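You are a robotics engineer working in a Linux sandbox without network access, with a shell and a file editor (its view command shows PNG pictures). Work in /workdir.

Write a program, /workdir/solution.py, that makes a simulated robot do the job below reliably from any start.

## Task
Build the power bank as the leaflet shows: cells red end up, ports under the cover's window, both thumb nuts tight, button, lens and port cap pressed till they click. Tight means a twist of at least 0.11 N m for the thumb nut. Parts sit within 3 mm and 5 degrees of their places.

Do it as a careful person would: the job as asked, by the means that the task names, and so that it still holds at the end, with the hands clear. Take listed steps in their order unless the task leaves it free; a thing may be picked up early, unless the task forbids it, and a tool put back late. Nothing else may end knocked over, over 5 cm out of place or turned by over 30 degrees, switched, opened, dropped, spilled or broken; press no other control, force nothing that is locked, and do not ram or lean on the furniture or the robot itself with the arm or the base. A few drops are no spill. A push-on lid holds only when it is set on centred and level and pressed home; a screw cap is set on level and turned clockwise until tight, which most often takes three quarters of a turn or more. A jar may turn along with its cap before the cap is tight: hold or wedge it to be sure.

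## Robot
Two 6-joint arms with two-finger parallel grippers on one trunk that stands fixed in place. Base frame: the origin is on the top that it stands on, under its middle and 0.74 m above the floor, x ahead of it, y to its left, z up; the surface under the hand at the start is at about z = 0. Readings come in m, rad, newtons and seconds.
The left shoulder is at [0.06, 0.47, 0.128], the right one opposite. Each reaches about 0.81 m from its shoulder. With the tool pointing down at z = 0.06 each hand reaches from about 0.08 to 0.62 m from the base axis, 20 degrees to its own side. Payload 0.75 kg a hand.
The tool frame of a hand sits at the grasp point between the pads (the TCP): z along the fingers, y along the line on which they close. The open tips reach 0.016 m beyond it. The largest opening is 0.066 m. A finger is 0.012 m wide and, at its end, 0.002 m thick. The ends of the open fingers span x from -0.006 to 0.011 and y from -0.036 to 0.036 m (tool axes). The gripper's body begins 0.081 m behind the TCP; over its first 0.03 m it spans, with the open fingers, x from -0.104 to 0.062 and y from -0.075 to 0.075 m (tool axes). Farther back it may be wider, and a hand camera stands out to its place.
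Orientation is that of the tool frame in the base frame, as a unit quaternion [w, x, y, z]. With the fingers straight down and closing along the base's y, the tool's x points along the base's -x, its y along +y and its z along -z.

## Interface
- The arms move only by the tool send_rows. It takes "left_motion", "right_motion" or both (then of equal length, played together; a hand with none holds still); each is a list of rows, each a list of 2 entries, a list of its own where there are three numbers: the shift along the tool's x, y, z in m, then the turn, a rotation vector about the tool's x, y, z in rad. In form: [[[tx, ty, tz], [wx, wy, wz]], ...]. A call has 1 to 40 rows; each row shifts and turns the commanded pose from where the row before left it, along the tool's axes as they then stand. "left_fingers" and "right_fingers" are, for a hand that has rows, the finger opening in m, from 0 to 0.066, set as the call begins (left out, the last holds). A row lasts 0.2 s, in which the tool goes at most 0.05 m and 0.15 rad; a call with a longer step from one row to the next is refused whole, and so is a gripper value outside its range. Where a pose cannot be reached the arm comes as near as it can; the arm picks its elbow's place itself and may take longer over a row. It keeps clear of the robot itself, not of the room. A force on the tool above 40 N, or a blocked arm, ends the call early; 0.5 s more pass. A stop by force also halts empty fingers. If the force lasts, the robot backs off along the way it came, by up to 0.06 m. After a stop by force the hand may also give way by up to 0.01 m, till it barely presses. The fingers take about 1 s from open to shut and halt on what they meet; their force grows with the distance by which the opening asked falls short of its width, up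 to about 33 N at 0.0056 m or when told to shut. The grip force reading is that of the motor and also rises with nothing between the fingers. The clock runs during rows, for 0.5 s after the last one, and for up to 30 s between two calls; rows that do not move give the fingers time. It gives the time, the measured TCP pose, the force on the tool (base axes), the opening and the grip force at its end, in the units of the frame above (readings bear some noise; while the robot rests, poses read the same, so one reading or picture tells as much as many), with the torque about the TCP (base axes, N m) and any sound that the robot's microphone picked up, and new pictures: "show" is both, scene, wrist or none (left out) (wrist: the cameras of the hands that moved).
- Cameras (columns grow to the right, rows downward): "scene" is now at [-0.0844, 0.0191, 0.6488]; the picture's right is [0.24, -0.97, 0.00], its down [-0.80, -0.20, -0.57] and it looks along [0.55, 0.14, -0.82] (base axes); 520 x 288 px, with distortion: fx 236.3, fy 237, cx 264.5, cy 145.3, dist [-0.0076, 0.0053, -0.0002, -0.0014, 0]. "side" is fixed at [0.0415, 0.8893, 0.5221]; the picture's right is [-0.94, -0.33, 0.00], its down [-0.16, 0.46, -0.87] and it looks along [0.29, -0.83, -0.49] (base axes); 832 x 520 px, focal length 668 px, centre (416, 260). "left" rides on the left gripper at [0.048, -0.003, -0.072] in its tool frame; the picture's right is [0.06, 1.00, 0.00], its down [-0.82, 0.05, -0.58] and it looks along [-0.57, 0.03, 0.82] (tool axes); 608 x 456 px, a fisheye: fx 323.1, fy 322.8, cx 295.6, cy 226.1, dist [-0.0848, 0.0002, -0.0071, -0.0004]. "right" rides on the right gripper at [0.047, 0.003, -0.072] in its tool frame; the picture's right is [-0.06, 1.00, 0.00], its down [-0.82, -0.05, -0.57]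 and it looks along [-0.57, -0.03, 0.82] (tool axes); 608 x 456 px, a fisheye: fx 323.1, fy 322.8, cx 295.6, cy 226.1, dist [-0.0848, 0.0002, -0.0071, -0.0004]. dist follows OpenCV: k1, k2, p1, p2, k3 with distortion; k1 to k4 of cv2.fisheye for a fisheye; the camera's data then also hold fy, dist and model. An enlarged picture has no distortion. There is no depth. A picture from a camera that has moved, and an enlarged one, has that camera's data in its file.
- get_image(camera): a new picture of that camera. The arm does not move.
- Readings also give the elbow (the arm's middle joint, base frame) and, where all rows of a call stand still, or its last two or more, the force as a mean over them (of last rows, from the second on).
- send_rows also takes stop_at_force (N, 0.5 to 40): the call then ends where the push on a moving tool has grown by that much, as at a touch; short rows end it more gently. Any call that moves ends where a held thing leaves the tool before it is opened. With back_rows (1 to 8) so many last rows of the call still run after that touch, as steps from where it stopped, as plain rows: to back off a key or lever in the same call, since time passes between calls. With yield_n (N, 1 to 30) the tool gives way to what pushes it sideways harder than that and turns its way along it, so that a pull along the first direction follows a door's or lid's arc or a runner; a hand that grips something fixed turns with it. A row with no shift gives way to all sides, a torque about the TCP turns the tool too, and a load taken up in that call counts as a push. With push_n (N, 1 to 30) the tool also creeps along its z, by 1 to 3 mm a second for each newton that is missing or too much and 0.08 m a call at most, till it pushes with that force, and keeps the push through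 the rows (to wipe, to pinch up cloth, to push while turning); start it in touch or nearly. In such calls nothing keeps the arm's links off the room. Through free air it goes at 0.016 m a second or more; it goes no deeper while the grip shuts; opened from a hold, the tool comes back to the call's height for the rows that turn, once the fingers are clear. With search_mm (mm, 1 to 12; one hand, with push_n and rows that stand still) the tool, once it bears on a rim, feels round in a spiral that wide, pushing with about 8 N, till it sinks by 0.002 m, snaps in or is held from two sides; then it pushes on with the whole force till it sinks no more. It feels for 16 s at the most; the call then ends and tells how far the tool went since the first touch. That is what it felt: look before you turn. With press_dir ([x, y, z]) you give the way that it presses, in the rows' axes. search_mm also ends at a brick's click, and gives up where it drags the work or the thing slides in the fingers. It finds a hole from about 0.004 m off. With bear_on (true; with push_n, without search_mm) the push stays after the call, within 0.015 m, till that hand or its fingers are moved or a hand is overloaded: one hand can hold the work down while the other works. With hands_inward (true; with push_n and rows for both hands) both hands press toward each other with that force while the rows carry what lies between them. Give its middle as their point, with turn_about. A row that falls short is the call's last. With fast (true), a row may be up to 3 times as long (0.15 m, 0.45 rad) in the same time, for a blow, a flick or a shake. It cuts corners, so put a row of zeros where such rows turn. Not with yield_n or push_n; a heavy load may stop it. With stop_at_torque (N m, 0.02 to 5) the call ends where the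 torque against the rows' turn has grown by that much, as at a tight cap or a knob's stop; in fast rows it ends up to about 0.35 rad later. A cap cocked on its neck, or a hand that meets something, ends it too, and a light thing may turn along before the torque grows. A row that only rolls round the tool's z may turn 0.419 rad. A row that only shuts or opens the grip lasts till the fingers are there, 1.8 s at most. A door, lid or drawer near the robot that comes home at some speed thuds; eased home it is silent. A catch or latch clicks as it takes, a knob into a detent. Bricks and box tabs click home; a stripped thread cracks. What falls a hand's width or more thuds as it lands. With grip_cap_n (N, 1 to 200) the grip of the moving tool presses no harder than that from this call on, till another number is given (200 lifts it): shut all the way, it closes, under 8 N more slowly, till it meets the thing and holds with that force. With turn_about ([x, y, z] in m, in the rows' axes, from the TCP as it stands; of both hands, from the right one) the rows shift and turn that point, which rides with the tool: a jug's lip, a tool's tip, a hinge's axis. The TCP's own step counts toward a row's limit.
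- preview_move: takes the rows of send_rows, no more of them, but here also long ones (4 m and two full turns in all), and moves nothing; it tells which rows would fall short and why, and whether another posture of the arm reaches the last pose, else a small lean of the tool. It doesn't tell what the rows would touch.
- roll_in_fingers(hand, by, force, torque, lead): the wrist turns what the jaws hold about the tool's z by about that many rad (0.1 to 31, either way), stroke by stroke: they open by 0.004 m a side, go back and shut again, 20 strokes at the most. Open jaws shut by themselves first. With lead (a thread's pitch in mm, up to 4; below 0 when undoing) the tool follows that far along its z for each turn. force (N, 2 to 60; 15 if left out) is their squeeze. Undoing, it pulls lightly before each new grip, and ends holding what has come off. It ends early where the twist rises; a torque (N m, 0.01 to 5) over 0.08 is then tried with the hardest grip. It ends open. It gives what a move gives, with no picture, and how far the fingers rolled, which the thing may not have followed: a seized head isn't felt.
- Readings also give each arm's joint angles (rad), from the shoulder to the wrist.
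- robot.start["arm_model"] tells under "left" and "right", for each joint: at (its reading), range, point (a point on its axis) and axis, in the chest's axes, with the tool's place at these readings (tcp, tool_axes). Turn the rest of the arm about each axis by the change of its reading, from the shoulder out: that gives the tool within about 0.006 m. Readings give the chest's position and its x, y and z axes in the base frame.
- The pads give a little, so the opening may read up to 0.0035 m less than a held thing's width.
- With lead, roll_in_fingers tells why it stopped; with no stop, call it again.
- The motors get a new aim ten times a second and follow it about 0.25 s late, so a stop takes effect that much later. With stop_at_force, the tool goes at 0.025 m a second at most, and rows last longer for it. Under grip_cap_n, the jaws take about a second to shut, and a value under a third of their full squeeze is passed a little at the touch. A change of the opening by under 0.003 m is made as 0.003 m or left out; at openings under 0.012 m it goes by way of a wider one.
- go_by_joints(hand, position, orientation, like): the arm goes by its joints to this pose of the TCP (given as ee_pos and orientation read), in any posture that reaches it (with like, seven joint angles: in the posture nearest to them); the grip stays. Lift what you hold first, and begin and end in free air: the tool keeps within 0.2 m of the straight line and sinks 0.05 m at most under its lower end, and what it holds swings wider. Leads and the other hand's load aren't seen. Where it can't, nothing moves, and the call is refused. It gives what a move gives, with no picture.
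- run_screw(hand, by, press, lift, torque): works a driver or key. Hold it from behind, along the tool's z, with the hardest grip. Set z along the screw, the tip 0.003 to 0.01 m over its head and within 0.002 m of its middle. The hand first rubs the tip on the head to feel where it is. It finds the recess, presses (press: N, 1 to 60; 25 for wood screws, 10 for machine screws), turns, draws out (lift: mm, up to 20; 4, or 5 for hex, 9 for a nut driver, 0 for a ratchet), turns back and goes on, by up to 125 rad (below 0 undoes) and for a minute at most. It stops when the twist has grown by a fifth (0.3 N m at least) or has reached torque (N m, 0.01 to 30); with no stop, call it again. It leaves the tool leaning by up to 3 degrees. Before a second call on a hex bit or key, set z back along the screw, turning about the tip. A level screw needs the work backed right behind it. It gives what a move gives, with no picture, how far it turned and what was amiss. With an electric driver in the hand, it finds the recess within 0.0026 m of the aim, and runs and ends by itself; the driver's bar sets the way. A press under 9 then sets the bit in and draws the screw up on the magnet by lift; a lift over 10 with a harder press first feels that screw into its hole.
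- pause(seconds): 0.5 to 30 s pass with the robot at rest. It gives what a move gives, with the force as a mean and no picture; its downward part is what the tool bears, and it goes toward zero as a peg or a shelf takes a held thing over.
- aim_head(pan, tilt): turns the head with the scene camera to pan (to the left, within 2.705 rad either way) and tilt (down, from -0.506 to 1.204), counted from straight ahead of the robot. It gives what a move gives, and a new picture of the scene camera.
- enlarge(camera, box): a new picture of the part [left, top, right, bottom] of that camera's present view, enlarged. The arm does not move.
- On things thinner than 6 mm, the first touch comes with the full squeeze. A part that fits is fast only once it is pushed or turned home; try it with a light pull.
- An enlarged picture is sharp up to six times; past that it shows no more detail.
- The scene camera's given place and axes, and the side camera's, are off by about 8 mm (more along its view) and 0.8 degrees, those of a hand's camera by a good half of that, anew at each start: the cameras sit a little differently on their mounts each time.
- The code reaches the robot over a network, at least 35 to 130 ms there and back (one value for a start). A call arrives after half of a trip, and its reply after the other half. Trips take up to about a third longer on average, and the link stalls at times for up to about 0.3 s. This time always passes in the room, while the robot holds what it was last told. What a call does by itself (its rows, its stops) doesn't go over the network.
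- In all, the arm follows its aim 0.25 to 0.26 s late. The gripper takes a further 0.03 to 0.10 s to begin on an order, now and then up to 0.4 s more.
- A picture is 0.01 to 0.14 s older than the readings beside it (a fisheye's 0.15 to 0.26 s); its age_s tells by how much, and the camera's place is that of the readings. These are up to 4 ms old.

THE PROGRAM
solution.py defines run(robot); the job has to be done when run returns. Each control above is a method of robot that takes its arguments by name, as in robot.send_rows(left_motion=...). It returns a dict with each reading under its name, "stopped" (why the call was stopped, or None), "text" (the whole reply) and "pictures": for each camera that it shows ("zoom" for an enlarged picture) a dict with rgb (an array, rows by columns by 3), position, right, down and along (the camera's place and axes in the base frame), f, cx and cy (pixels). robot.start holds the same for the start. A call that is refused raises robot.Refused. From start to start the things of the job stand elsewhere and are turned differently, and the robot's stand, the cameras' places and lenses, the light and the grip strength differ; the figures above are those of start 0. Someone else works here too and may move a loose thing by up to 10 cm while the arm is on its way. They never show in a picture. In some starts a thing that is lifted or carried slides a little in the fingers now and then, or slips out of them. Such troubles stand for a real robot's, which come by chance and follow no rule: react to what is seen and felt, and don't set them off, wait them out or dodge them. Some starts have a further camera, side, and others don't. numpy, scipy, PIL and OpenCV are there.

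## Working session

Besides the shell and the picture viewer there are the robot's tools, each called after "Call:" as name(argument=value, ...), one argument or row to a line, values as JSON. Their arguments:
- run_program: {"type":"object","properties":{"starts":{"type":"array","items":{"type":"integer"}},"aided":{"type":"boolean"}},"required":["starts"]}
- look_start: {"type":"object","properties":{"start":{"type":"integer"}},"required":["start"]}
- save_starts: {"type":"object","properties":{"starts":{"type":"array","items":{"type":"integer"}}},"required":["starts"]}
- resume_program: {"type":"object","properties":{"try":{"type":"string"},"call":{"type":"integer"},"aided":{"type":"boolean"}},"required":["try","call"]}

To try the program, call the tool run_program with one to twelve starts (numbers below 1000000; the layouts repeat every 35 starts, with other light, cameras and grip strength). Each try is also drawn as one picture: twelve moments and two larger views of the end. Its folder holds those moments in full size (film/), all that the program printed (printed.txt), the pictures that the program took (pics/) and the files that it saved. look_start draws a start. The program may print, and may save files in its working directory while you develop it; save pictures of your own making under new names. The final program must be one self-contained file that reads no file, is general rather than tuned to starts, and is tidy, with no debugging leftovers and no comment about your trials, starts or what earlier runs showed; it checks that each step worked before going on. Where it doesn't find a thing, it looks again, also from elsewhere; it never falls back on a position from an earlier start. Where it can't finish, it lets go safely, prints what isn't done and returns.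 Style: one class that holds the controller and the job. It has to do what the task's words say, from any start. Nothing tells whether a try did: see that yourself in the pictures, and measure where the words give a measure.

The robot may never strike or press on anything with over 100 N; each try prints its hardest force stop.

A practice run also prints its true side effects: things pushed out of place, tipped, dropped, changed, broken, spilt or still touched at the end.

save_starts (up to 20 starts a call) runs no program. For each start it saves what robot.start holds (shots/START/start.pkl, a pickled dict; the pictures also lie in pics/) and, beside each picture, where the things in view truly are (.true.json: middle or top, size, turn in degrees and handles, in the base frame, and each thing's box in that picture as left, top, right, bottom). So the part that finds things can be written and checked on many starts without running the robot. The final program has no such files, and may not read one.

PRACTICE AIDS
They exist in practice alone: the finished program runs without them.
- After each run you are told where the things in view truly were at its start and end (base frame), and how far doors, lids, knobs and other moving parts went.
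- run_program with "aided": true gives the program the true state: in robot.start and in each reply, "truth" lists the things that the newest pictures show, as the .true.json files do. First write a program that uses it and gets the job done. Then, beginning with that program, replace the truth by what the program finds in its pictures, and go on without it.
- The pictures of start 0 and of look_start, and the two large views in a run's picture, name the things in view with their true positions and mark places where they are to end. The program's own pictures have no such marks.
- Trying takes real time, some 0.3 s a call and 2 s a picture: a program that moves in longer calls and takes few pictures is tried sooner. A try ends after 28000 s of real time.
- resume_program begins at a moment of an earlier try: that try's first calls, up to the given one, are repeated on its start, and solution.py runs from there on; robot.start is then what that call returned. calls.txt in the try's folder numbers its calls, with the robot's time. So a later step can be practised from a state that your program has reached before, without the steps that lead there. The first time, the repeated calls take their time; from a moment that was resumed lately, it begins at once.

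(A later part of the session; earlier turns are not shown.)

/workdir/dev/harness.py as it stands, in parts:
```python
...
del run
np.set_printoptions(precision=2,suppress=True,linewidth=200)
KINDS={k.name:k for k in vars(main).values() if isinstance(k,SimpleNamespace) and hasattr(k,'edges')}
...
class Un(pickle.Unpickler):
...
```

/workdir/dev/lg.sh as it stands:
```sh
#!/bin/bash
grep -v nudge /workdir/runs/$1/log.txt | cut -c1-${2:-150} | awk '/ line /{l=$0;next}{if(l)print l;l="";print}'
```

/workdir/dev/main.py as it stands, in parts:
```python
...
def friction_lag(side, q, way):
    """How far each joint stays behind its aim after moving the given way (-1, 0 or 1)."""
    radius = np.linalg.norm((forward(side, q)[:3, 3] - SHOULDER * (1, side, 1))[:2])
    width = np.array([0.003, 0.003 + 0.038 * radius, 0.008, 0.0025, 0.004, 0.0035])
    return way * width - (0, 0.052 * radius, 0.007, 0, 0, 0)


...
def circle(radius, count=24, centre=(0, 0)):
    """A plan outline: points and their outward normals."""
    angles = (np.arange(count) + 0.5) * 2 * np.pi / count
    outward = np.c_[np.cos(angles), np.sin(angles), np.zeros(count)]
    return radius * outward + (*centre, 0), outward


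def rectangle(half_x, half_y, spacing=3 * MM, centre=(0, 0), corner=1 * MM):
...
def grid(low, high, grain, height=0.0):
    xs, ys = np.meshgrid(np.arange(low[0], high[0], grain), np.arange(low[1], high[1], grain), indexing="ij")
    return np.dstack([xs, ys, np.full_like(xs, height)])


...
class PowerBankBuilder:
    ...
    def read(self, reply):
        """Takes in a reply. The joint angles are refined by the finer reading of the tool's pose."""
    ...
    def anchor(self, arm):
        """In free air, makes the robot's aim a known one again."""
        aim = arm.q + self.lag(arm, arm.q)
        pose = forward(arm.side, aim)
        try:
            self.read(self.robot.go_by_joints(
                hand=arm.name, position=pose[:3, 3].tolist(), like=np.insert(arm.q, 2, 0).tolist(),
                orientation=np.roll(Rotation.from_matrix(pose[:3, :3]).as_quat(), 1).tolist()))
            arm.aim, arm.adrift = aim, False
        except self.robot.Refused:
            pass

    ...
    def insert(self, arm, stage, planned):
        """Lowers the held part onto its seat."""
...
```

```bash
cd /workdir && awk '$1>=514 && $1<=530' runs/037_start41/log.txt | cut -c1-170; awk '$1>=922 && $1<=938' runs/037_start41/log.txt | cut -c1-170; grep -n "stopped\|REFUSED" runs/037_start41/log.txt runs/037_start41/printed.txt| head
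```

```text
514   level [np.float64(3.7)]
514 PLAN left spacer fit 3.7 alpha 0 [270.4  -58.58   8.  ] [308.22 117.85  84.84] tilts 0 0
519 measure spacer [ 0.86  0.54  0.66 -6.74 -0.34 -1.25] 1.0 1.0
521    nudge [0. 0. 0. 0. 0. 0.] [ 0.6  -2.54 -7.02  0.14  1.08 -1.87]
521 line 0 [-0.05 -1.48 -0.02] 1.2
522    nudge [ 0.    0.    0.   -2.92  6.46  0.  ] [  0.24   0.26 -12.23  -6.72   9.77  -3.23]
522 line 1 [ 1.24 -1.37 -0.04] 4.6
523    nudge [0.   8.11 0.   3.08 8.22 0.  ] [  0.04  18.16 -18.04   3.88  14.64   1.71]
523 line 2 [ 0.67 -2.16 -0.03] -0.3
524    nudge [ 0.   -0.    0.   -0.92 10.62  0.  ] [-0.41 -0.98 -9.97  0.32  4.44  1.67]
524 line 3 [ 1.23 -3.07 -0.02] 3.2
525    nudge [ 0.    5.52  0.   -0.12 15.62  0.  ] [  0.68  12.61 -14.59   0.47  15.56   0.23]
525 line 4 [ 0.64 -2.92 -0.02] 0.3
526    nudge [ 0.    0.    0.   -2.47 13.83  0.  ] [ -0.46  -0.02 -12.38  -1.24  13.51  -5.48]
526 line 5 [ 0.96 -2.38 -0.05] 4.0
527    nudge [ 0.    6.97  0.   -0.07 11.99  0.  ] [  0.06  12.21 -12.97  -1.84  13.95   3.7 ]
527 line 6 [ 1.15 -1.93 -0.03] 0.9
528    nudge [ 0.    0.    0.    1.63 10.3   0.  ] [ -0.36   0.33 -27.73   1.69  19.39   1.7 ]
528 line 7 [ 1.56 -3.33 -0.02] 9.0
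529    nudge [ 0.   47.29  0.    0.    0.    0.  ] [ -0.04  60.07 -31.77   0.    -0.39  -0.05]
529 at grip [  8.44  -3.52  -2.07  -4.07 -17.45   3.84]
530 shut 0.0 17.9 [  8.5   -3.6   -1.99  -3.94 -17.2    3.79]
530 MISHAP the fingers did not close on it
922   level [np.float64(3.8)]
922 PLAN left spacer fit 3.8 alpha 0 [270.59  11.76   8.  ] [308.22 117.85  84.84] tilts 0 0
927 measure spacer [ 0.88  0.46  0.76  6.48  3.54 -1.17] 1.0 1.0
929    nudge [0. 0. 0. 0. 0. 0.] [ -0.87   0.25 -17.09   2.29   2.78  -1.81]
929 line 0 [ 9.63 -3.8   0.04] 9.2
930    nudge [ 14.49  -5.97  43.51  -0.99 -16.9    6.67] [ 28.54  -1.01  28.11  -3.93 -22.81   8.62]
930 line 1 [-3.71 -7.41 -0.07] 1.7
931    nudge [-14.04  -4.96  15.4    2.94   5.91  -1.95] [-26.92  -0.12  -2.14   2.69  13.72  -3.1 ]
931 line 2 [7.12 0.2  0.06] 2.5
932    nudge [12.88 -4.84 17.54  0.24 -7.81  1.14] [ 24.85  -1.94   1.63   2.67 -12.19   0.4 ]
932 line 3 [-3.8  -7.25 -0.06] 2.9
933    nudge [-11.97  -2.9   15.91  -2.43   4.39   0.74] [-23.76   0.    -0.14  -2.09   4.91   0.44]
933 line 4 [ 7.01 -1.12  0.06] 3.0
934    nudge [ 0.    6.16  0.   29.42 18.92  0.  ] [ -0.4   14.56 -18.52  26.35  19.94   0.34]
934 line 5 [ 2.69 -3.73  0.11] 0.9
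935    nudge [ 12.19 -17.46  34.58 -26.68 -20.46  -0.04] [ 24.81  -8.3   15.62 -24.71 -21.15   2.41]
935 line 6 [-4.03 -7.35 -0.05] 0.6
936    nudge [  0.     0.     0.   -34.01  23.3    0.  ] [  0.79  -0.01 -17.43 -36.22  25.21   1.87]
936 line 7 [ 1.69 -3.68 -0.11] 5.5
937    nudge [ 0.   46.47  0.    0.    0.    0.  ] [  0.3   50.24 -15.99   0.02  -4.26  -0.29]
937 at grip [ -9.37  -0.54  -2.71 -32.56  -7.85  21.01]
938 shut 0.0 16.5 [ -9.48  -0.69  -1.91 -32.18  -6.76  21.05]
938 MISHAP the fingers did not close on it
```

```bash
cd /workdir && cat > dev/mv.py <<'EOF'
import sys; sys.path.insert(0,'/workdir/dev')
from harness import *
d=Un(open(f'/workdir/runs/{sys.argv[1]}/dev.pkl','rb')).load()
a,b=int(sys.argv[2]),int(sys.argv[3])
for m in d['moves']:
    if a<=m['n']<=b: print(m['n'],m['arm'][0],len(m['aims']),'q',np.round(m['q'],3),'q-aim',np.round(1000*(m['q']-m['aims'][-1]),1),'way',m['way'].astype(int),'F',m['force'], (m['stopped'] or '')[:30])
if len(sys.argv)>4:
  for n,name,k,r in d['calls']:
    if a<=n<=b and 'text' in r: print(n,name,' | '.join(l for l in r['text'].split('\n') if not l.startswith(('left_','right_','chest','head pan'))))
EOF
sed -i 's/np.set_printoptions(precision=2/np.set_printoptions(precision=2/' dev/harness.py; python3 dev/mv.py 037_start41 470 530 | cut -c1-190
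```

```text
472 l 3 q [ 1.13  0.62  1.25  0.01  1.25 -0.01] q-aim [  1.1  20.1 -14.8   0.9   4.4  -5.2] way [-1  1  1  1 -1  1] F [ 0.8 -2.8  5.5] 
473 l 6 q [1.13 0.62 1.24 0.01 1.25 0.  ] q-aim [ 1.2 33.3 -2.1 -1.4 -4.4  0.6] way [-1  0  0  0  0  0] F [ 0.1  0.6 -0.3] 
474 l 6 q [1.14 0.61 1.27 0.01 1.24 0.  ] q-aim [ -0.7  51.5  -0.6  -0.9 -10.2  -0.3] way [ 1 -1  1  0  0  0] F [  5.7 -11.8  -1.6] 
475 l 6 q [ 1.14  0.61  1.26  0.    1.24 -0.  ] q-aim [-0.7 33.6  6.1  0.1 -7.1 -2.9] way [1 0 0 0 0 0] F [-1.5  4.6 -2. ] 
476 l 7 q [ 1.14  0.65  1.26  0.    1.24 -0.  ] q-aim [ -0.2  15.6   8.6   0.6 -10.9  -2.4] way [1 1 0 0 0 0] F [-5.3 13.1  0.5] 
477 l 1 q [ 1.14  0.65  1.26  0.    1.24 -0.  ] q-aim [ -0.2  16.1   7.6   1.9 -10.4  -2.6] way [1 1 0 0 0 0] F [-3.6  9.   1.9] 
478 l 4 q [ 1.14  0.63  1.22  0.    1.3  -0.  ] q-aim [ -0.6  56.3  12.7  -0.2 -17.1   1.9] way [ 1 -1 -1  0  1  0] F [-1.7  1.8 -7.6] 
479 l 11 q [ 0.78  0.04  1.75  0.01  1.36 -0.07] q-aim [  7.1  38.7   7.2  -1.6 -16.9   0.2] way [-1 -1  1  1 -1 -1] F [  9.3 -10.    3.1] 
484 l 3 q [ 0.79  0.01  1.84 -0.    1.27 -0.07] q-aim [-0.2 44.1 -2.3  5.3 -9.8 -1.8] way [ 1 -1  1 -1 -1  1] F [ 10.  -10.1   2.2] 
485 l 6 q [ 0.79  0.01  1.84 -0.01  1.27 -0.07] q-aim [  2.9  26.4  10.3  -0.5 -12.3   0.3] way [1 0 0 0 0 0] F [-0.8  0.8 -2.5] 
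486 l 6 q [ 0.79  0.    1.84 -0.01  1.27 -0.06] q-aim [  3.1  39.1  11.    0.5 -14.9   2.1] way [ 1 -1  0  0  0  0] F [ 3.  -3.2 -3.2] 
487 l 5 q [ 0.79  0.03  1.84 -0.01  1.27 -0.06] q-aim [  3.1  11.2   9.3  -2.4 -14.1   1.8] way [1 1 0 0 0 0] F [-3.2  3.7  2.2] 
488 l 6 q [ 0.78  0.05  1.92 -0.    1.15 -0.06] q-aim [ 3.1 14.3 -3.8  0.5 -4.3 -1. ] way [-1  1  1  1 -1  0] F [ 1.1 -2.1  6.9] 
489 l 1 q [ 0.78  0.05  1.92  0.    1.14 -0.07] q-aim [ -0.4  13.9   0.7   3.  -12.1  -5.8] way [-1  1  1  1 -1  0] F [ 1.7 -2.1  5. ] 
490 l 3 q [ 0.78  0.02  1.86  0.    1.23 -0.07] q-aim [  4.   38.6  22.4  -3.1 -24.4  -1.5] way [-1 -1 -1  1  1  0] F [-0.4  1.2 -8.2] 
491 l 11 q [ 1.07 -0.03  1.84 -0.39  1.16  1.13] q-aim [  0.2  40.2   4.5   2.  -11.8   3. ] way [ 1 -1  1 -1 -1  1] F [  6.1 -13.5   3.5] 
495 l 10 q [ 0.2  -0.33  1.88  0.    1.6   0.15] q-aim [ 13.5  24.7  35.5  -3.5 -29.8  12.7] way [-1 -1 -1  1  1 -1] F [ 0.6 -0.8 -6.6] 
496 r 14 q [ 0.94  0.36  1.68 -0.02  1.    0.  ] q-aim [ 1.7 -5.2  9.5 -3.3  4.7  8.2] way [ 1  1  1 -1 -1 -1] F [1.5 1.5 5.2] 
500 r 3 q [ 0.94  0.37  1.7  -0.02  0.93 -0.  ] q-aim [ 2.7 -4.8  7.5 -4.6  5.1  3.7] way [ 1  1  1  1 -1 -1] F [1.4 0.8 5.2] 
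501 r 6 q [ 0.94  0.37  1.7  -0.02  0.92  0.  ] q-aim [ 2.6 18.  17.6 -0.6 -2.8  4.2] way [1 0 0 0 0 0] F [ 1.5  2.1 -1.6] 
502 r 6 q [ 0.94  0.37  1.7  -0.02  0.91  0.  ] q-aim [ 3.1 18.4 12.6 -1.6 -5.2  3.8] way [1 0 0 0 0 0] F [ 1.3 -0.1 -2.2] 
503 r 7 q [ 0.94  0.41  1.7  -0.02  0.92 -0.  ] q-aim [ 2.9  0.3 13.  -1.8 -3.4  3.6] way [1 1 0 0 0 0] F [-2.6 -4.9  3. ] 
504 r 1 q [ 0.94  0.41  1.7  -0.02  0.92 -0.  ] q-aim [ 3.   2.4 12.7 -1.5 -3.6  3.6] way [1 1 0 0 0 0] F [-4.5 -5.7  4.3] 
505 r 4 q [ 0.94  0.37  1.67 -0.02  0.98  0.  ] q-aim [ 0.9 37.6 18.4 -0.6 -6.5  2.8] way [ 1 -1 -1  0  1  0] F [-0.4  1.1 -7.9] 
506 r 10 q [ 1.09  0.4   1.64 -0.02  0.99  0.05] q-aim [-0.7  1.   3.1  0.   7.   0.1] way [ 1  1  1 -1 -1  1] F [1.5 2.3 5.1] 
510 r 3 q [ 1.09  0.39  1.7  -0.02  0.88  0.05] q-aim [-1.2 39.7  4.7  2.6  4.2 -1.7] way [ 1 -1  1 -1 -1  1] F [ 6.6 11.5 -3. ] 
511 r 6 q [ 1.1   0.38  1.7  -0.03  0.88  0.05] q-aim [ 1.2 19.1 13.  -1.3 -4.   3.4] way [1 0 0 0 0 0] F [ 2.4  3.9 -1.6] 
512 r 7 q [ 1.1   0.42  1.7  -0.03  0.88  0.06] q-aim [ 1.6 -5.  13.4 -1.6 -5.7  4.8] way [1 1 0 0 0 0] F [-0.8 -3.8  6.6] 
513 r 1 q [ 1.1   0.42  1.7  -0.03  0.88  0.06] q-aim [ 1.9 -4.9 13.3 -1.9 -5.7  5. ] way [1 1 0 0 0 0] F [1.  0.9 1. ] 
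514 r 3 q [ 1.1   0.37  1.66 -0.02  0.96  0.06] q-aim [ 1.  44.2 13.   1.1 -6.7  3.8] way [ 1 -1 -1  0  1  0] F [ 0.9 -0.5 -7.1] 
515 r 15 q [ 0.2  -0.31  1.85 -0.02  1.62  0.18] q-aim [ 4.6 13.5 17.9 -1.3 -1.   2.8] way [-1 -1 -1 -1  1 -1] F [ 0.4  1.3 -6.6] 
516 l 27 q [1.19 0.87 0.75 0.01 1.53 2.7 ] q-aim [-1.4 17.9 -8.2 -0.5 -3.3 -2.1] way [ 1  1  1  1 -1 -1] F [ 3.  -7.   5.3] 
520 l 3 q [1.18 0.85 0.84 0.01 1.43 2.7 ] q-aim [-0.1 60.7 -2.3 -2.6 -7.   1.3] way [ 1 -1  1  1 -1 -1] F [ 12.  -27.2   0.3] 
521 l 6 q [1.19 0.85 0.83 0.01 1.43 2.7 ] q-aim [ 0.5 35.   3.7  0.5 -9.6 -0.5] way [1 0 0 0 0 0] F [-1.5  4.  -2.4] 
522 l 6 q [1.19 0.85 0.82 0.01 1.44 2.69] q-aim [ 0.7 37.9 -1.5 -3.3 -6.3 -3.7] way [1 0 0 0 0 0] F [-2.8  9.3 -2.9] 
523 l 6 q [1.19 0.87 0.8  0.01 1.45 2.69] q-aim [ 0.8 28.  -7.3 -2.5  0.1 -2. ] way [1 1 0 0 0 0] F [-6.8 17.6 -1.2] 
524 l 6 q [1.19 0.87 0.79 0.01 1.46 2.7 ] q-aim [ 0.3 36.7  0.7 -1.3 -6.1 -0.3] way [1 0 0 0 0 0] F [-5.4 12.4 -3. ] 
525 l 6 q [1.19 0.88 0.78 0.01 1.47 2.7 ] q-aim [ 1.  25.1 -3.9 -0.7 -6.1 -0.1] way [1 1 0 0 0 0] F [-1.1  2.1  1.2] 
526 l 6 q [1.19 0.88 0.76 0.01 1.49 2.69] q-aim [ 0.6 37.7 -1.7  0.5 -6.4 -5.6] way [1 0 0 0 0 0] F [ 2.1 -5.   0. ] 
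527 l 6 q [1.19 0.89 0.75 0.01 1.5  2.69] q-aim [ 0.6 23.2 -2.2 -1.3 -4.5 -1.9] way [1 1 0 0 0 0] F [-9.9 23.1 -3.4] 
528 l 6 q [1.19 0.89 0.72 0.01 1.52 2.7 ] q-aim [  0.3  38.  -17.   -1.2   4.6  -0.2] way [1 0 0 0 0 0] F [-10.4  22.7  -4.3] 
529 l 9 q [1.19 0.95 0.69 0.01 1.52 2.7 ] q-aim [  0.2  30.8 -21.   -1.2   4.2  -0.2] way [1 1 0 0 0 0] F [-5.2 11.8  2.2] 
530 l 1 q [1.18 0.95 0.69 0.01 1.52 2.7 ] q-aim [  0.1  31.  -21.2  -1.2   3.9  -0.3] way [1 1 0 0 0 0] F [-6.3 13.8  1.3] 
```

```bash
cd /workdir && cat > dev/tr.py <<'EOF'
import sys; sys.path.insert(0,'/workdir/dev')
from harness import *
import matplotlib; matplotlib.use('Agg'); import matplotlib.pyplot as plt
runs=sys.argv[2:]; name=sys.argv[1]; side=1 if name=='left' else -1
fig,ax=plt.subplots(6,len(runs),figsize=(5*len(runs),11),squeeze=False)
for c,run in enumerate(runs):
    d=Un(open(f'/workdir/runs/{run}/dev.pkl','rb')).load()
    M=[m for m in d['moves'] if m['arm']==name]
    for j in range(6):
        a=ax[j,c]
        big=[m for m in M if abs(m['q'][j]-m['q0'][j])>0.03 and not m['stopped'] and m['way'][j]!=0]
        for w,col in((1,'r'),(-1,'b')):
            B=[m for m in big if m['way'][j]==w]
            a.plot([m['n'] for m in B],[1000*(m['aims'][-1]-m['q']-friction_lag(side,m['q'],m['way']))[j] for m in B],col+'.',ms=3)
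            a.plot([m['n'] for m in M],[1000*(m['trim'][0]+w*m['trim'][1])[j] for m in M],col+'-',lw=.6)
        for n,nm,k,r in d['calls']:
            if nm=='go_by_joints' and k['hand']==name: a.axvline(n,color='g',lw=.5)
        a.set_ylim(-25,25);a.grid()
    ax[0,c].set_title(run)
plt.tight_layout();plt.savefig('/workdir/tmp/a.png',dpi=70)
EOF
python3 -c "import matplotlib" && python3 dev/tr.py left 037_start41 037_start37 037_start39 037_start40
```

```text
Traceback (most recent call last):
  File "<string>", line 1, in <module>
    import matplotlib
ModuleNotFoundError: No module named 'matplotlib'
```

```bash
cd /workdir && cat > dev/plot.py <<'EOF'
import cv2,numpy as np
COL=dict(r=(0,0,220),b=(220,0,0),g=(0,160,0),k=(0,0,0),m=(200,0,200),c=(200,200,0),y=(0,170,220))
class Ax:
    def __init__(s,xl,yl,title='',w=440,h=150,ystep=None):
        s.xl,s.yl,s.w,s.h=xl,yl,w,h;s.im=np.full((h,w,3),255,np.uint8)
        if ystep:
            for y in np.arange(np.ceil(yl[0]/ystep)*ystep,yl[1]+1e-9,ystep):
                cv2.line(s.im,s.p(xl[0],y),s.p(xl[1],y),(150,)*3 if abs(y)<1e-9 else (225,)*3);cv2.putText(s.im,'%g'%round(y,4),(0,s.p(0,y)[1]),0,.3,(90,)*3)
        cv2.rectangle(s.im,(0,0),(w-1,h-1),(0,0,0));cv2.putText(s.im,title+'  x %g..%g'%tuple(xl),(30,12),0,.4,(0,0,0))
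    def p(s,x,y): return int((x-s.xl[0])/(s.xl[1]-s.xl[0])*s.w),int(np.clip((s.yl[1]-y)/(s.yl[1]-s.yl[0]),0,1)*(s.h-1))
    def dots(s,x,y,c='k',r=1):
        for a,b in zip(x,y): cv2.circle(s.im,s.p(a,b),r,COL[c],-1)
    def line(s,x,y,c='k'): cv2.polylines(s.im,[np.array([s.p(a,b) for a,b in zip(x,y)],np.int32)],False,COL[c])
def save(rows,path='/workdir/tmp/a.png'): cv2.imwrite(path,np.vstack([np.hstack([a.im for a in r]) for r in rows]))
EOF
cat > dev/tr.py <<'EOF'
import sys; sys.path.insert(0,'/workdir/dev')
from harness import *
from plot import *
runs=sys.argv[2:]; name=sys.argv[1]; side=1 if name=='left' else -1
rows=[[] for j in range(6)]
for c,run in enumerate(runs):
    d=Un(open(f'/workdir/runs/{run}/dev.pkl','rb')).load()
    M=[m for m in d['moves'] if m['arm']==name]
    for j in range(6):
        a=Ax((0,1300),(-25,25),f'{run} j{j}',ystep=10);rows[j].append(a)
        big=[m for m in M if abs(m['q'][j]-m['q0'][j])>0.03 and not m['stopped'] and m['way'][j]!=0]
        for n,nm,k,r in d['calls']:
            if nm=='go_by_joints' and k['hand']==name: a.line([n,n],[-25,25],'g')
        for w,col in((1,'r'),(-1,'b')):
            B=[m for m in big if m['way'][j]==w]
            a.dots([m['n'] for m in B],[1000*(m['aims'][-1]-m['q']-friction_lag(side,m['q'],m['way']))[j] for m in B],col)
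            a.line([m['n'] for m in M],[1000*(m['trim'][0]+w*m['trim'][1])[j] for m in M],col)
save(rows)
EOF
python3 dev/tr.py left 037_start41 037_start37 037_start39 037_start40
```

```text
(no output)
```

View /workdir/tmp/a.png

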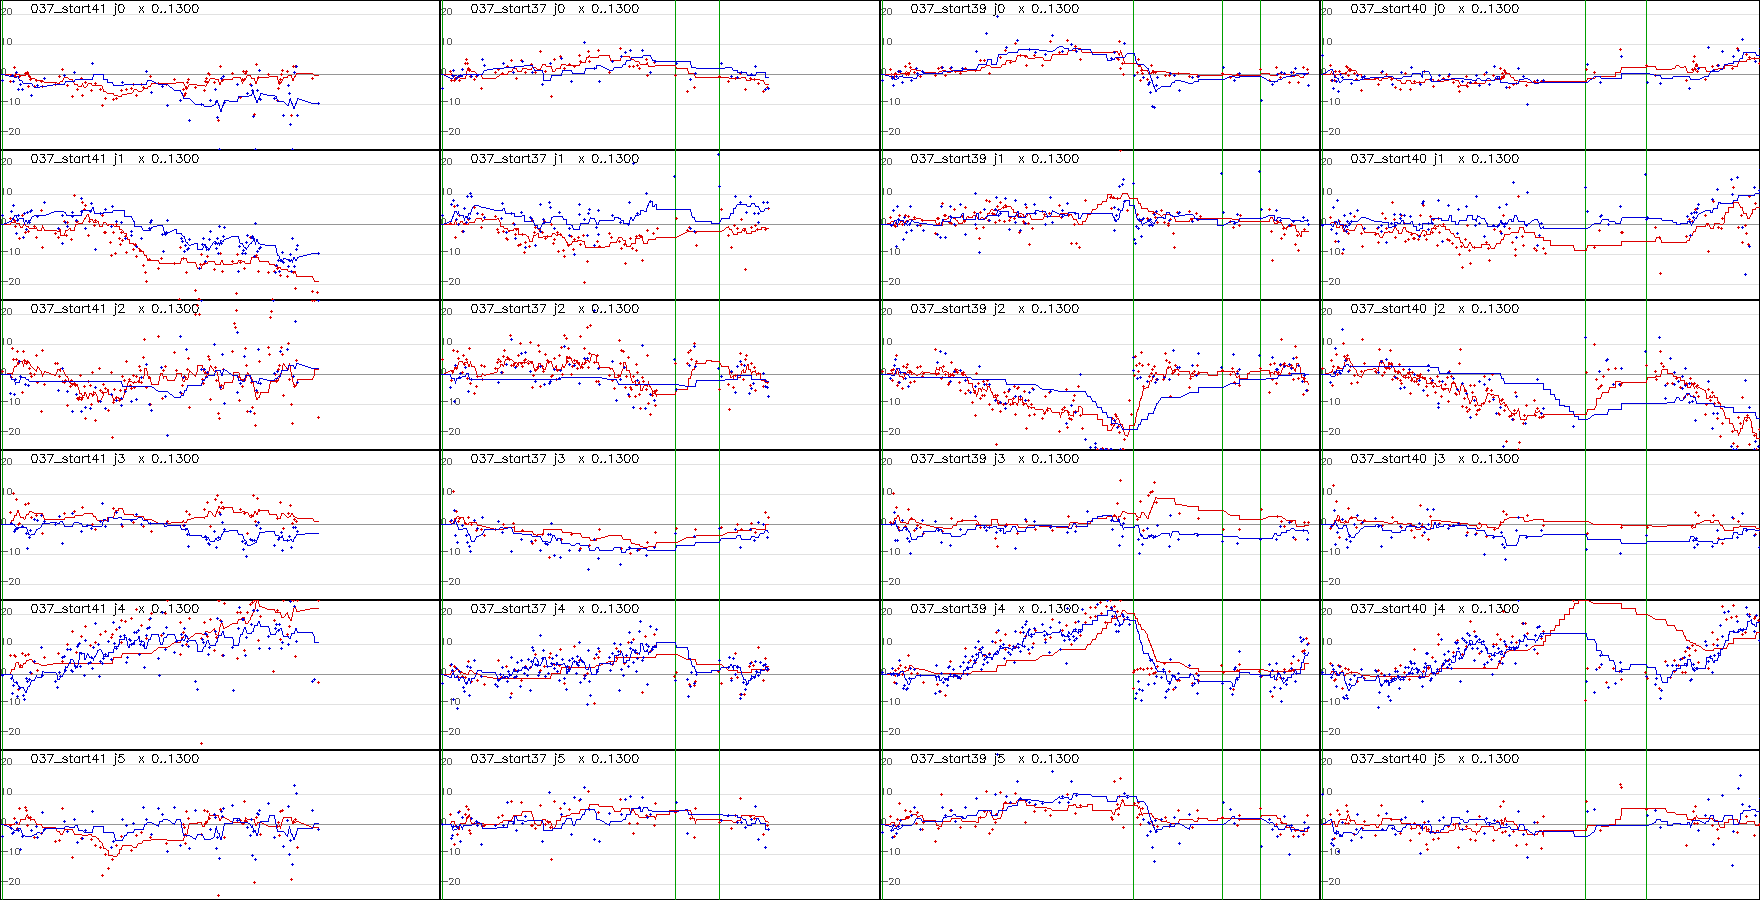

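```bash
cd /workdir && dev/lg.sh 037_start39 170 | awk '/== 13/{f=1} /== 14/{f=0} f' | cut -c1-150; cat dev/t20.py
```

```text
== 13: call 581 clock 849 cpu 46
581   level [np.float64(5.1)]
581 PLAN left case fit 5.1 alpha 0 [413.01 404.89   8.  ] [309.11 169.78  15.91] tilts 0 0
585 measure case [ 0.36 -0.12 -0.02 -0.66 -0.67  6.13] 1.0 1.0
589 line 2 [ 0.72 -0.03  0.02] 1.9
590 at grip [-0.34  1.5   1.66 23.6   1.75 -3.64]
591 shut 0.0578 12.7 [-0.23  1.53  1.31 25.6   3.79 -4.12]
596 held case [ 0.71 -0.45  0.56 -4.2  -6.43 -5.13] 0.98 from plan [ 0.72 -0.25  1.81 -4.22 -6.4  -5.15]
605 line 7 [-1.45  1.82  0.07] -1.6
606 in [ -2.     4.55  -5.66 -15.85 -16.23   2.36] [-0.7  2.9  1.8]
606 JAM
611 held case [  0.19  -4.4    0.16 -55.34  -2.48   4.46] 0.98 from plan [  0.88  -4.65   2.   -59.57  -8.65  -0.8 ]
620 line 7 [-1.89  1.76 -0.04] -1.4
621 in [ -2.47   3.43  -6.04  -6.7  -16.42  -0.3 ] [ 0.6 -0.5  5.5]
621 JAM
626 held case [ -0.12  -3.9    0.11 -48.54   1.61   3.47] 0.97 from plan [   0.77   -8.54    2.37 -108.13   -7.15    2.57]
635 line 7 [-0.55  2.39  0.16] -1.6
636 in [-1.41  3.55 -8.29 -8.77  4.9   5.09] [-2.6  2.5 -0.1]
636 JAM
641 held case [  0.02  -3.21   0.06 -40.22  -0.11   1.93] 0.97 from plan [   0.81  -11.72    2.8  -148.35   -7.34    4.44]
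650 line 7 [-0.97  2.67 -0.01] -0.2
651 in [-3.22  4.34 -8.45 -0.12  4.32  0.12] [-2.1  2.2  0.4]
651 JAM
656 held case [ -0.26  -3.82   0.06 -47.96   3.17   1.1 ] 0.98 from plan [   0.58  -15.49    3.45 -196.33   -4.42    5.27]
665 line 7 [-1.41  0.97 -0.1 ] -1.5
666 in [ -2.5    4.01  -8.04  -4.51 -19.65  -1.39] [-3.   3.8 -0.3]
666 JAM
671 held case [ -0.04  -2.94   0.05 -36.64   0.42   0.45] 0.99 from plan [   0.56  -18.36    4.09 -232.97   -4.16    5.61]
680 line 7 [-0.95  2.14 -0.05] 0.5
681 in [-1.81  2.98 -8.74 -1.32  4.5   1.17] [-2.5  5.5 -0.8]
681 JAM
683 MISHAP it does not go in
687 held case [ -0.    -2.81   0.05 -34.86   0.     0.39] 0.99 from plan [   0.56  -21.08    4.79 -267.83   -4.01    5.84]
690 line 1 [-0.14  0.17  0.02] -0.1
691 set [0.55 0.35 0.09 7.63 2.3  1.8 ] [-11.7   4.6   5. ]
730 survey case 414 405 54 y-0 t0; cover 418 10 22 y0 t0; port cap 460 120 16 y14 t0; button 447 -83 14 y174 t0; lens 381 102 14 y156 t0; thumb nut 39
730   level [np.float64(5.1)]
730 PLAN left case fit 5.1 alpha 0 [413.66 404.7    8.  ] [309.11 169.78  15.91] tilts 0 0
735 measure case [ 0.27 -0.32  0.03 -1.37 -0.14  4.27] 0.99 1.0
744 line 7 [ 1.28  0.18 -0.01] 0.3
745 at grip [ -0.19   3.57 -15.29 -25.11  -2.08   3.31]
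  [746] stopped: stopped in row 1 (left hand): the force on the tool passed its limit at 40 N (the readings are from after the stop); the commanded po
746 shut 0.0609 0.0 [ -0.32   1.93 -15.29 -13.9   -1.43   5.46]
746 MISHAP the fingers did not close on it
831 survey case 414 404 54 y0 t0; cover 418 10 22 y0 t0; port cap 460 120 16 y14 t0; button 447 -83 14 y174 t0; lens 381 102 14 y156 t0; thumb nut 390
831   level [np.float64(5.1)]
831 PLAN left case fit 5.1 alpha 0 [414.18 404.47   8.  ] [309.11 169.78  15.91] tilts 0 0
836 measure case [ 0.04  0.04 -0.02 -0.31 -1.08  1.95] 0.99 0.98
839 line 1 [ 0.48 -0.33  0.02] 0.0
840 at grip [-0.38  0.89  0.17  0.86 -9.62 -9.28]
841 shut 0.0578 12.7 [ 0.31  0.99  0.88  2.12 -6.34 -6.33]
846 held case [-0.6   0.43  0.28  5.18  9.8  -6.93] 0.98 from plan [-0.6   0.19  1.19  5.05  9.88 -6.9 ]
850 line 2 [-0.02 -0.31  0.08] 0.7
851 in [-0.06  0.57 -8.38 22.32 10.46  1.39] [-4.3  4.6 -0.9]
852 down [-2.13 -0.46 -1.05 -4.01 13.17  2.67] [-0.5 -0.6  7.2] 0.0578
858 stack [ 1.04 -0.22 -0.09  0.   -0.   -0.02] 0.98 48
858 inspect case [ 0.07 -0.21 -0.33 -6.4   1.18  1.84] 0.87
from off import *
# planner on true layouts
r=Run('023_start0');b=r.b;b.arms=r.arms;b.left,b.right=b.arms;b.base=frame(BASE);b.note=lambda *w:None
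N={'cell cage':CAGE,'cell':CELL,'contact plate':PLATE,'spacer':SPACER,'charger board':BOARD,'orange case':CASE,'top cover':COVER,'thumb nut':NUT}
for s in map(int,sys.argv[1:]):
    th=json.load(open(f'/workdir/shots/{s}/pics/000_scene.true.json'))['things'];o=[x for x in th if x['name']=='contact plate'][0]['centre'][1]-.01
    for a in b.arms: a.foot=frame((0,-o,0));a.calibration=np.zeros(18)
    b.parts=[];b.fitted=[]
    for t in th:
        k=N[t['name']];c=np.array(t['centre'])-(0,o,0);tilt=t.get('tilt',0) or 0;tilt=0 if tilt<10 else tilt
        yaw=t['yaw']+90 if not k.round else (90 if c[0]<.21 and c[1]<0 and c[1]>-.135 else 0)
        z=.02 if k in(PLATE,BOARD,COVER) else floor_under(c)
        b.parts.append(SimpleNamespace(kind=k,sure=True,pose=shifted(resting(k,yaw,tilt),*c[:2],z)))
    out=[];t0=time.time()
    for st in STAGES[:16]:
        for i in range(7):
            try: p=b.plan(st)
            except Mishap: out.append('!!!'+st.kind.name);p=None;break
            if p.stage is None or p.rating<.001: out.append('%s:%s%s %.1f a%.0f t%.0f/%.0f'%(p.arm.name[0],p.part.kind.name[:6],'' if p.stage else '>(%.0f,%.0f)'%tuple(1000*p.end[:2,3]),1000*p.rating,180-tilt_of(p.grip)/DEG,180-tilt_of(p.start@p.grip)/DEG,180-tilt_of(p.end@p.grip)/DEG))
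            if p.stage: p.part.pose=shifted(p.end,z=-st.drop);b.parts=[q for q in b.parts if q is not p.part];b.fitted.append(p.part);break
            p.part.pose=p.end if tilt_of(p.end)>.5 or tilt_of(p.end)<.01 else shifted(resting(p.part.kind,0),*middle_of(p.part.kind,p.end)[:2],floor_under(p.end[:3,3]))
        if p is None: break
    print(s,'o%.2f %.0fs'%(o,time.time()-t0),' | '.join(out),flush=True)
```

```bash
cd /workdir && dev/lg.sh 037_start40 170 | awk '/== 17/{f=1} /== 19/{f=0} f' | grep -v "level\|TEXT" | cut -c1-130
```

```text
== 17: call 968 clock 1564 cpu 49
968 PLAN right button shift 4.9 alpha 0 [430.68 -92.38   8.  ] [290.  10.   8.] tilts 0 0
973 measure button [-0.08  0.38 -0.39 -0.14 -0.36 -0.23] 1.0 1.0
976 line 1 [-0.8  -0.45 -0.01] 0.4
977 at grip [ 0.44 -0.38  0.11 -1.82 -9.75  3.69]
978 shut 0.0119 33.3 [ 0.52 -0.34  0.39 -1.82 -9.71  3.71]
983 held button [-0.26  0.17 -0.16 -3.18  9.96 -0.05] 0.97 from plan [ 0.23 -0.21  0.25 10.44  0.52  0.  ]
985 line 0 [0.49 0.74 0.  ] -2.0
986 set [ 0.39  0.76 -0.15  6.96 -2.33  0.49] [-1.5 -4.5  4.7]
988 PLAN left button fit 5.1 alpha 0 [290.37  10.69   8.  ] [306.14 159.22 113.06] tilts 0 0
993 measure button [ 0.27 -0.07 -0.37  0.28  0.15 -0.04] 1.0 1.0
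1001 line 6 [ 1.29 -0.66  0.03] 0.7
1002 at grip [-2.85  0.92 -1.61  1.98 15.68 -6.44]
1003 shut 0.0119 33.2 [-2.99  0.74 -1.41  2.82 15.88 -6.59]
1008 held button [ 0.36 -0.09 -0.02 -0.54 -1.76 -0.02] 0.92 from plan [ 0.33  2.63 -1.51 -0.96 -1.58 -0.  ]
1009 stack [ -1.39   0.91  -0.04  -0.02  -0.05 -10.91] 0.84 168
1018 line 7 [ 1.14 -0.39 -0.1 ] 1.7
1019 in [  1.33  -1.23  -1.2   15.86  -9.45 -19.44] [-8.3 10.4  4.2]
1019 JAM
1024 held button [ 0.02 -0.01 -0.03  1.22 -1.44 -0.01] 0.89 from plan [ 0.34  2.62 -1.54 -0.14 -3.28 -0.  ]
1025 stack [ -1.01   0.91  -0.12  -0.02  -0.05 -10.07] 0.85 171
1034 line 7 [ 0.45 -0.69  0.06] 1.4
1035 in [ 0.41 -0.74 -2.02 16.27 23.03 11.05] [-7.7 10.5  3.2]
1035 JAM
1040 held button [ 0.03 -0.03 -0.1   2.81 -2.4   0.05] 0.92 from plan [ 0.36  2.58 -1.65  1.97 -6.32  0.  ]
1041 stack [ -1.21   0.89  -0.12  -0.02  -0.05 -10.41] 0.85 180
1044 line 1 [ 0.46 -0.11  0.03] 0.3
1045 in [ 2.98 -0.58 -0.55 -1.17  2.65  4.82] [-8.1  9.5  4.2]
1045 JAM
1050 held button [-0.   -0.01 -0.05  1.87  0.48  0.  ] 0.94 from plan [ 0.36  2.57 -1.69  3.9  -6.33  0.01]
1051 stack [-0.79  0.43 -0.01 -0.02 -0.05 -9.68] 0.88 173
1056 line 3 [0.43 0.32 0.03] 0.7
1057 in [-0.61  0.27 -2.39  4.81 10.56  6.44] [-3.2  4.1  3.2]
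1057 JAM
1062 held button [-0.03  0.03  0.06 -0.08  2.9   0.01] 0.92 from plan [ 0.34  2.6  -1.64  4.54 -3.51  0.02]
1063 stack [-1.01  0.58  0.02 -0.02 -0.05 -9.67] 0.81 167
1068 line 3 [-0.12  0.66  0.03] 0.4
1069 in [ 0.21  1.46 -1.5  -2.17  5.96  6.52] [-3.2  3.3  4.7]
1069 JAM
1074 held button [ 0.02 -0.03 -0.1   2.64 -0.38  0.01] 0.92 from plan [ 0.35  2.56 -1.74  7.   -4.54  0.02]
1075 stack [-0.86  0.92  0.   -0.02 -0.05 -9.07] 0.88 176
1078 line 1 [-0.48 -0.25  0.03] -0.4
1079 in [ 0.29 -1.06 -2.22 -6.94  5.79  6.61] [-4.5  6.   4.4]
1079 JAM
1081 MISHAP it does not go in
1085 held button [ 0.19 -0.37 -1.33 34.3  16.56  0.09] 0.86 from plan [ 0.36  2.15 -3.08 45.09 -5.26  0.24]
1088 line 1 [-0.14  0.44  0.02] 0.6
1089 set [  0.67  -0.5    2.88 -11.18   2.15   4.75] [0.1 0.  3.8]
1136 identify button [290.  11.  14.] ['butt t0 y-88 z13 0.83 64', 'butt t92 y-55 z14 0.76 50', 'butt t83 y37 z14 0.72 42', 'butt 
1136 survey port cap 374 192 16 y138 t0; button 290 10 14 y-88 t0; lens 385 97 14 y97 t0
1136 PLAN left button fit 5.1 alpha 0 [290.16  10.46   8.  ] [306.14 159.22 113.06] tilts 0 0
1141 measure button [ 0.85  0.22 -0.45 -0.77 -0.62 -0.09] 0.96 1.0
1144 line 1 [0.58 0.04 0.04] -1.1
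1145 at grip [-1.13  0.62  0.23 10.94 -4.62 -6.82]
1146 shut 0.012 33.0 [-0.64  0.74  1.58 10.11  1.47 -6.75]
1151 held button [ 0.24  0.36  0.11  3.88 -7.04 -0.07] 1.0 from plan [ 0.32  0.91  1.68  1.99 -7.79  0.  ]
1152 stack [ -0.87   0.63  -0.03  -0.02  -0.05 -10.14] 0.91 166
1156 line 2 [-0.13 -0.19  0.04] -0.4
1157 in [ 0.52 -0.04 -5.03  2.87 11.34  7.46] [-2.3  4.4  2.3]
1157 down [ 0.52 -0.04  0.97  2.87 11.34  7.46] [-2.3  4.4  2.3] 0.012
1163 stack [-1.51  0.93  0.03 -0.01 -0.05 -7.94] 0.77 237
1163 inspect button [ 0.37 -0.14  0.63  0.55  3.69 -1.78] 1.0
1168 line 2 [-0.43  0.06  0.04] 0.1
1169 touch [-0.    0.2  -0.3  -9.32  4.82  7.93] [-4.7  6.1  0.6]
1170 push 8 [-0.22  0.37 -0.79 -9.58  6.    8.38] [ 5.8 -7.3 22.9]
1171 push 15 [-0.73  0.56 -1.74 -9.49  6.92  9.24] [ 1.1 -0.5 27.5]
1177 stack [-1.82  0.95 -0.02 -0.01 -0.04 -7.29] 0.75 237
1177 inspect button [ 0.07 -0.07 -0.56 -2.88  2.4  -0.65] 1.0
== 18: call 1177 clock 1837 cpu 56
1177 PLAN left lens fit 0.7 alpha 16 [385.08  97.37   8.  ] [305.96 140.95 112.98] tilts 16 16
1181 measure lens [ 0.1  -0.08 -0.75 -2.99 -0.53 -0.41] 0.9 0.92
1185 line 2 [-0.33 -0.34  0.01] -2.5
1186 at grip [ 0.73  0.48  0.86  5.85 -9.49  0.74]
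1187 shut 0.0148 33.1 [ 0.97  0.96  0.98  6.62 -7.24  0.08]
1192 held lens [ -0.27  -0.27   0.4  -16.05  -2.54   0.03] 0.86 from plan [ 0.27 -0.87  1.1  16.03  2.65  0.01]
1193 stack [-1.11  0.83  0.2  -0.01 -0.04 -8.59] 0.9 137
1199 line 2 [ 0.39 -0.38 -0.02] 0.2
1200 in [ 0.36 -0.29 -2.47 -6.53 -9.99 -3.27] [-4.8  7.1  6.6]
1200 JAM
1205 held lens [ 0.01  0.01 -0.14 -3.93  1.57 -0.06] 0.86 from plan [ 0.26 -0.88  0.96 19.97  1.1  -0.01]
1206 stack [-1.34  0.61  0.05 -0.01 -0.04 -9.97] 0.91 135
1214 line 4 [-0.16  0.02 -0.02] 0.9
1215 in [-0.1   0.12 -5.58 -2.46 -3.55 -4.15] [-5.2  6.6  2.4]
1215 down [-0.1   0.12  0.42 -2.46 -3.55 -4.15] [-5.2  6.6  2.4] 0.0148
1221 stack [-1.46  0.79  0.12 -0.01 -0.04 -7.89] 0.76 199
1221 inspect lens [-0.32 -0.1   1.03 -1.86 -6.77  0.6 ] 1.0
1227 line 3 [ 0.39 -0.43 -0.  ] -0.8
1228 touch [  0.03   0.82  -0.95 -18.89 -12.86  -0.2 ] [0.  1.4 4.6]
1229 push 8 [ -0.07   0.93  -1.27 -17.56 -11.74  -0.19] [ 0.  -1.1 19. ]
1230 push 15 [  0.28   1.24  -2.39 -16.16 -10.71   1.53] [ 7.5 -9.2 35.7]
1236 stack [-1.8   1.02 -0.06 -0.01 -0.03 -6.65] 0.72 199
1236 inspect lens [-0.05 -0.07 -0.57 -4.36 -3.65 -1.24] 1.0
```

```bash
cd /workdir && cat > dev/ins.py <<'EOF'
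import re,sys,glob,numpy as np
from collections import defaultdict
D=defaultdict(list)
for f in sorted(sum((glob.glob(f'/workdir/runs/{p}*/log.txt') for p in sys.argv[1:]),[])):
    L=open(f).read().split('\n');kind=None
    for i,l in enumerate(L):
        m=re.match(r'\d+ PLAN \w+ (.*?) (fit|shift)',l)
        if m: kind=m[1]
        m=re.match(r'(\d+) in \[(.*?)\]',l)
        if m:
            v=np.array(m[2].split(),float);ok='JAM' not in ' '.join(x for x in L[i+1:i+12] if re.match(r'\d+ (JAM$|down|held|stack)',x)).split('stack')[0].split('held')[0]
            D[kind].append((np.hypot(*v[:2]),v[2],ok,f.split('/')[-2][4:]+':'+m[1]))
for k,v in D.items():
    good=[x for x in v if x[2]];print(k,len(good),'ok: side',np.round(np.percentile([x[0] for x in good],[50,90,100]),1),'h',np.round(np.percentile([x[1] for x in good],[0,50,90,100]),1))
    print('    JAM',' '.join('%.1f/%.1f(%s)'%(x[0],x[1],x[3][5:]) for x in v if not x[2]))
EOF
python3 dev/ins.py 037; dev/lg.sh 037_start38 170 | awk '/== 19/{f=1} f' | grep -v "level\|TEXT" | cut -c1-130
```

```text
cage 6 ok: side [0.3 0.7 0.9] h [-5.1 -4.5 -4.4 -4.3]
    JAM 
cell 48 ok: side [1.1 1.8 2.3] h [-9.4 -7.4 -6.2 -4.9]
    JAM 1.5/2.9(39:265)
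plate 6 ok: side [0.5 0.6 0.7] h [-7.8 -7.  -6.1 -6. ]
    JAM 
spacer 11 ok: side [0.4 0.6 1.4] h [-8.3 -7.  -5.6 -5.3]
    JAM 0.8/-1.6(37:519)
board 5 ok: side [0.6 0.7 0.7] h [-7.5 -6.7 -5.6 -5.1]
    JAM 
case 5 ok: side [0.6 0.6 0.6] h [-10.   -8.4  -6.9  -6.6]
    JAM 5.0/-5.7(39:606) 4.2/-6.0(39:621) 3.8/-8.3(39:636) 5.4/-8.4(39:651) 4.7/-8.0(39:666) 3.5/-8.7(39:681)
cover 5 ok: side [0.5 0.8 0.9] h [-7.6 -6.4 -5.3 -4.9]
    JAM 
thumb nut 10 ok: side [0.4 1.  1.5] h [-6.6 -6.2 -5.1 -2.6]
    JAM 3.3/-1.0(40:842) 2.3/-1.1(40:862)
button 5 ok: side [0.5 0.7 0.7] h [-5.6 -5.2 -5.  -5. ]
    JAM 0.6/-2.4(38:976) 1.8/-1.2(40:1019) 0.8/-2.0(40:1035) 3.0/-0.6(40:1045) 0.7/-2.4(40:1057) 1.5/-1.5(40:1069) 1.1/-2.2(40:1079)
lens 5 ok: side [0.4 0.8 1. ] h [-5.9 -5.6 -5.4 -5.3]
    JAM 0.5/-2.5(40:1200)
port cap 4 ok: side [0.7 1.  1.1] h [-3.4 -2.4 -2.2 -2.1]
    JAM 0.7/-1.1(38:1075) 0.3/-1.2(38:1090) 2.6/1.7(38:1106) 1.1/-0.1(38:1120) 1.1/-1.2(38:1132)
== 19: call 1051 clock 1747 cpu 97
1051 PLAN left port cap fit 4.5 alpha 8 [431.26 142.67   8.  ] [307.05 189.04 109.55] tilts 8 8
1055 measure port cap [-0.21 -0.64 -0.54  2.07  3.92  1.2 ] 0.96 1.0
1057 line 0 [ 0.1  -0.62  0.  ] -1.9
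1058 at grip [ 0.65  1.19 -0.85  1.1   4.8  -0.67]
1059 shut 0.0109 33.3 [ 0.55  1.43 -0.35  0.44  3.62 -0.73]
1065 held port cap [-0.14  0.22  0.48  5.18 -4.29 -2.06] 0.95 from plan [ 0.15 -0.85  0.21 -5.25  4.19 -2.08]
1066 stack [ -0.44   3.26   0.52  -0.03  -0.12 -22.89] 0.97 68
1074 line 3 [0.07 0.21 0.01] 1.5
1075 in [ 0.68  0.27 -1.06 -1.95  1.63 -1.62] [-6.4  5.3 10. ]
1075 JAM
1080 held port cap [ 0.01  0.01  0.    1.13  0.02 -2.39] 0.98 from plan [ 0.13 -0.86  0.22 -6.39  4.13 -4.46]
1081 stack [ -0.54   3.83   0.47  -0.03  -0.12 -22.29] 0.95 66
1089 line 4 [-0.37 -0.17 -0.02] 0.8
1090 in [ 0.25  0.02 -1.16 10.22  0.55 -3.16] [-6.8  6.8  9.6]
1090 JAM
1095 held port cap [  0.01   0.93   1.6  147.17  -0.84   0.52] 1.0 from plan [   0.14   -1.79    1.82 -153.55    2.08   -3.72]
1096 stack [ -0.61   3.11   0.48  -0.03  -0.12 -22.54] 0.97 65
1105 line 4 [ 0.27 -0.39  0.01] 0.9
1106 in [  2.04  -1.54   1.72  -2.5  -10.53  -0.41] [-9.   6.8 10.5]
1106 JAM
1111 held port cap [ 0.02  0.44  0.34 45.76  2.47  2.39] 0.97 from plan [   0.13   -2.16    2.23 -199.25   -1.02   -1.  ]
1112 stack [ -0.48   0.59   0.5   -0.03  -0.12 -21.35] 1.0 64
1119 line 3 [-0.56 -0.26  0.04] -1.3
1120 in [ -0.23   1.09  -0.12  -1.46 -10.09   3.19] [-4.   3.6 12. ]
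1120 JAM
1125 held port cap [ -0.11  -0.15  -0.33 -29.32   4.93  -2.9 ] 1.0 from plan [   0.24   -2.09    1.87 -169.83   -5.58   -3.52]
1126 stack [ -0.75   0.64   0.54  -0.03  -0.12 -21.15] 1.0 64
1131 line 0 [-0.27 -0.2   0.08] -1.1
1132 in [ 0.07  1.09 -1.2  -1.39  0.21  4.36] [-4.9  5.3 10.7]
1132 JAM
1137 held port cap [ -0.01  -0.12  -0.41 -24.48   2.53   0.34] 0.97 from plan [   0.24   -2.04    1.45 -145.32   -7.71   -2.89]
1138 stack [ -0.8    0.64   0.53  -0.03  -0.12 -20.87] 1.0 65
1144 line 1 [-0.    0.48  0.01] -1.2
1145 in [ 0.69  0.07 -2.13  2.88  0.23  0.98] [-7.5  7.4 10.5]
1145 down [0.69 0.07 1.87 2.88 0.23 0.98] [-7.5  7.4 10.5] 0.0109
1151 stack [ -1.05   0.08   0.61  -0.03  -0.14 -21.91] 0.74 162
1151 inspect port cap [ 0.6   0.97  0.75  1.36 -1.81  1.77] 0.94
1155 line 1 [0.45 0.36 0.02] -1.5
1156 touch [ 1.03  0.01 -0.73 -8.55 -3.35  4.37] [-0.4  0.5  6.2]
1157 push 8 [ 1.09  0.15 -0.97 -6.7  -4.36  3.42] [-0.8  1.5 17.7]
1158 push 15 [ 0.94  0.33 -2.07 -3.28 -1.47  3.16] [-0.6  1.2 26.8]
1164 stack [ -0.99   0.07   0.54  -0.03  -0.15 -22.24] 0.62 162
1164 inspect port cap [ 0.63  1.01 -0.56  0.57 -1.05 -0.75] 0.98
== 20: call 1164 clock 1902 cpu 100
```

```bash
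cd /workdir && cat > dev/t30.py <<'EOF'
import sys; sys.path.insert(0,'/workdir/dev')
from harness import *
for run in sys.argv[1:]:
    d=Un(open(f'/workdir/runs/{run}/dev.pkl','rb')).load();last=None
    for n,nm,k,r in d['calls']:
        if nm=='go_by_joints' and last:
            h=k['hand'];print(run,n,h,'dt %.1f'%(r['clock']-last['clock']),1000*(np.array(r[h+'_ee_pos'])-last[h+'_ee_pos']),1000*(np.array(r[h+'_ee_pos'])-k['position']),' | '.join(l for l in r['text'].split('\n') if not l.startswith(('left_','right_','chest','head pan','clock')))[:200])
        if 'clock' in r and 'left_ee_pos' in r: last=r
EOF
python3 dev/t30.py 037_start37 037_start39 037_start40; cat dev/fv.py; python3 dev/fv.py 037_start38 3 500 1066 1112 1151
```

```text
037_start37 6 left dt 0.8 [0.1 0.  0.2] [ 1.77 -1.2  -6.39] 
037_start37 9 right dt 0.8 [ 0.6  0.9 -1. ] [  1.36   2.48 -16.3 ] 
037_start37 695 left dt 0.8 [0.3 0.7 2.3] [ -0.06   1.08 -14.06] 
037_start37 826 left dt 0.8 [-0.3  0.4  2.1] [ -0.36  -0.92 -21.49] 
037_start39 6 left dt 0.8 [-0.1 -0.2  0.2] [ 1.49 -0.92 -5.69] 
037_start39 9 right dt 0.8 [0.1 0.  0.2] [ 0.02  0.06 -7.74] 
037_start39 750 left dt 0.8 [ 0.5 -0.7  6.1] [  0.96   1.5  -14.74] stops so far: 1, the hardest at 40 N
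037_start39 1011 left dt 0.8 [ 0.4 -0.7  2.1] [ -0.64   0.1  -16.29] stops so far: 1, the hardest at 40 N
037_start39 1123 left dt 0.8 [ 0.2 -0.5  1.9] [  0.    -1.14 -20.69] stops so far: 1, the hardest at 40 N
037_start40 6 left dt 0.8 [0.2 0.2 0.2] [ 1.47 -0.77 -6.37] 
037_start40 9 right dt 0.8 [ 0.7  0.6 -0.8] [  1.69   2.54 -16.61] 
037_start40 785 left dt 0.8 [-1.   1.2  6.2] [ -0.79  -0.46 -15.2 ] 
037_start40 964 left dt 0.8 [-0.8  1.8  3.8] [  0.51  -0.26 -20.31] 
from off import *
# fv.py RUN cols width [w] n...  : overlays of recorded fits
r=Run(sys.argv[1]);ims=[];F={f[0]:f for f in r.fits};ns=[int(a) for a in sys.argv[4:]] or sorted(F)
for n in ns:
    v=r.view(n,False);f=F.get(n) or F.get(n+1)
    im=draw(v,KINDS[f[1]].edges if f[1] in KINDS else STAGES[f[1]].guide if f[1]<20 else rod_edges,f[2],mask=True) if f else draw(v);cv2.putText(im,str(n),(3,32),0,1.1,(0,255,255),2);ims.append(im)
mont(ims,'/workdir/tmp/a.jpg',int(sys.argv[2]),int(sys.argv[3]))
```

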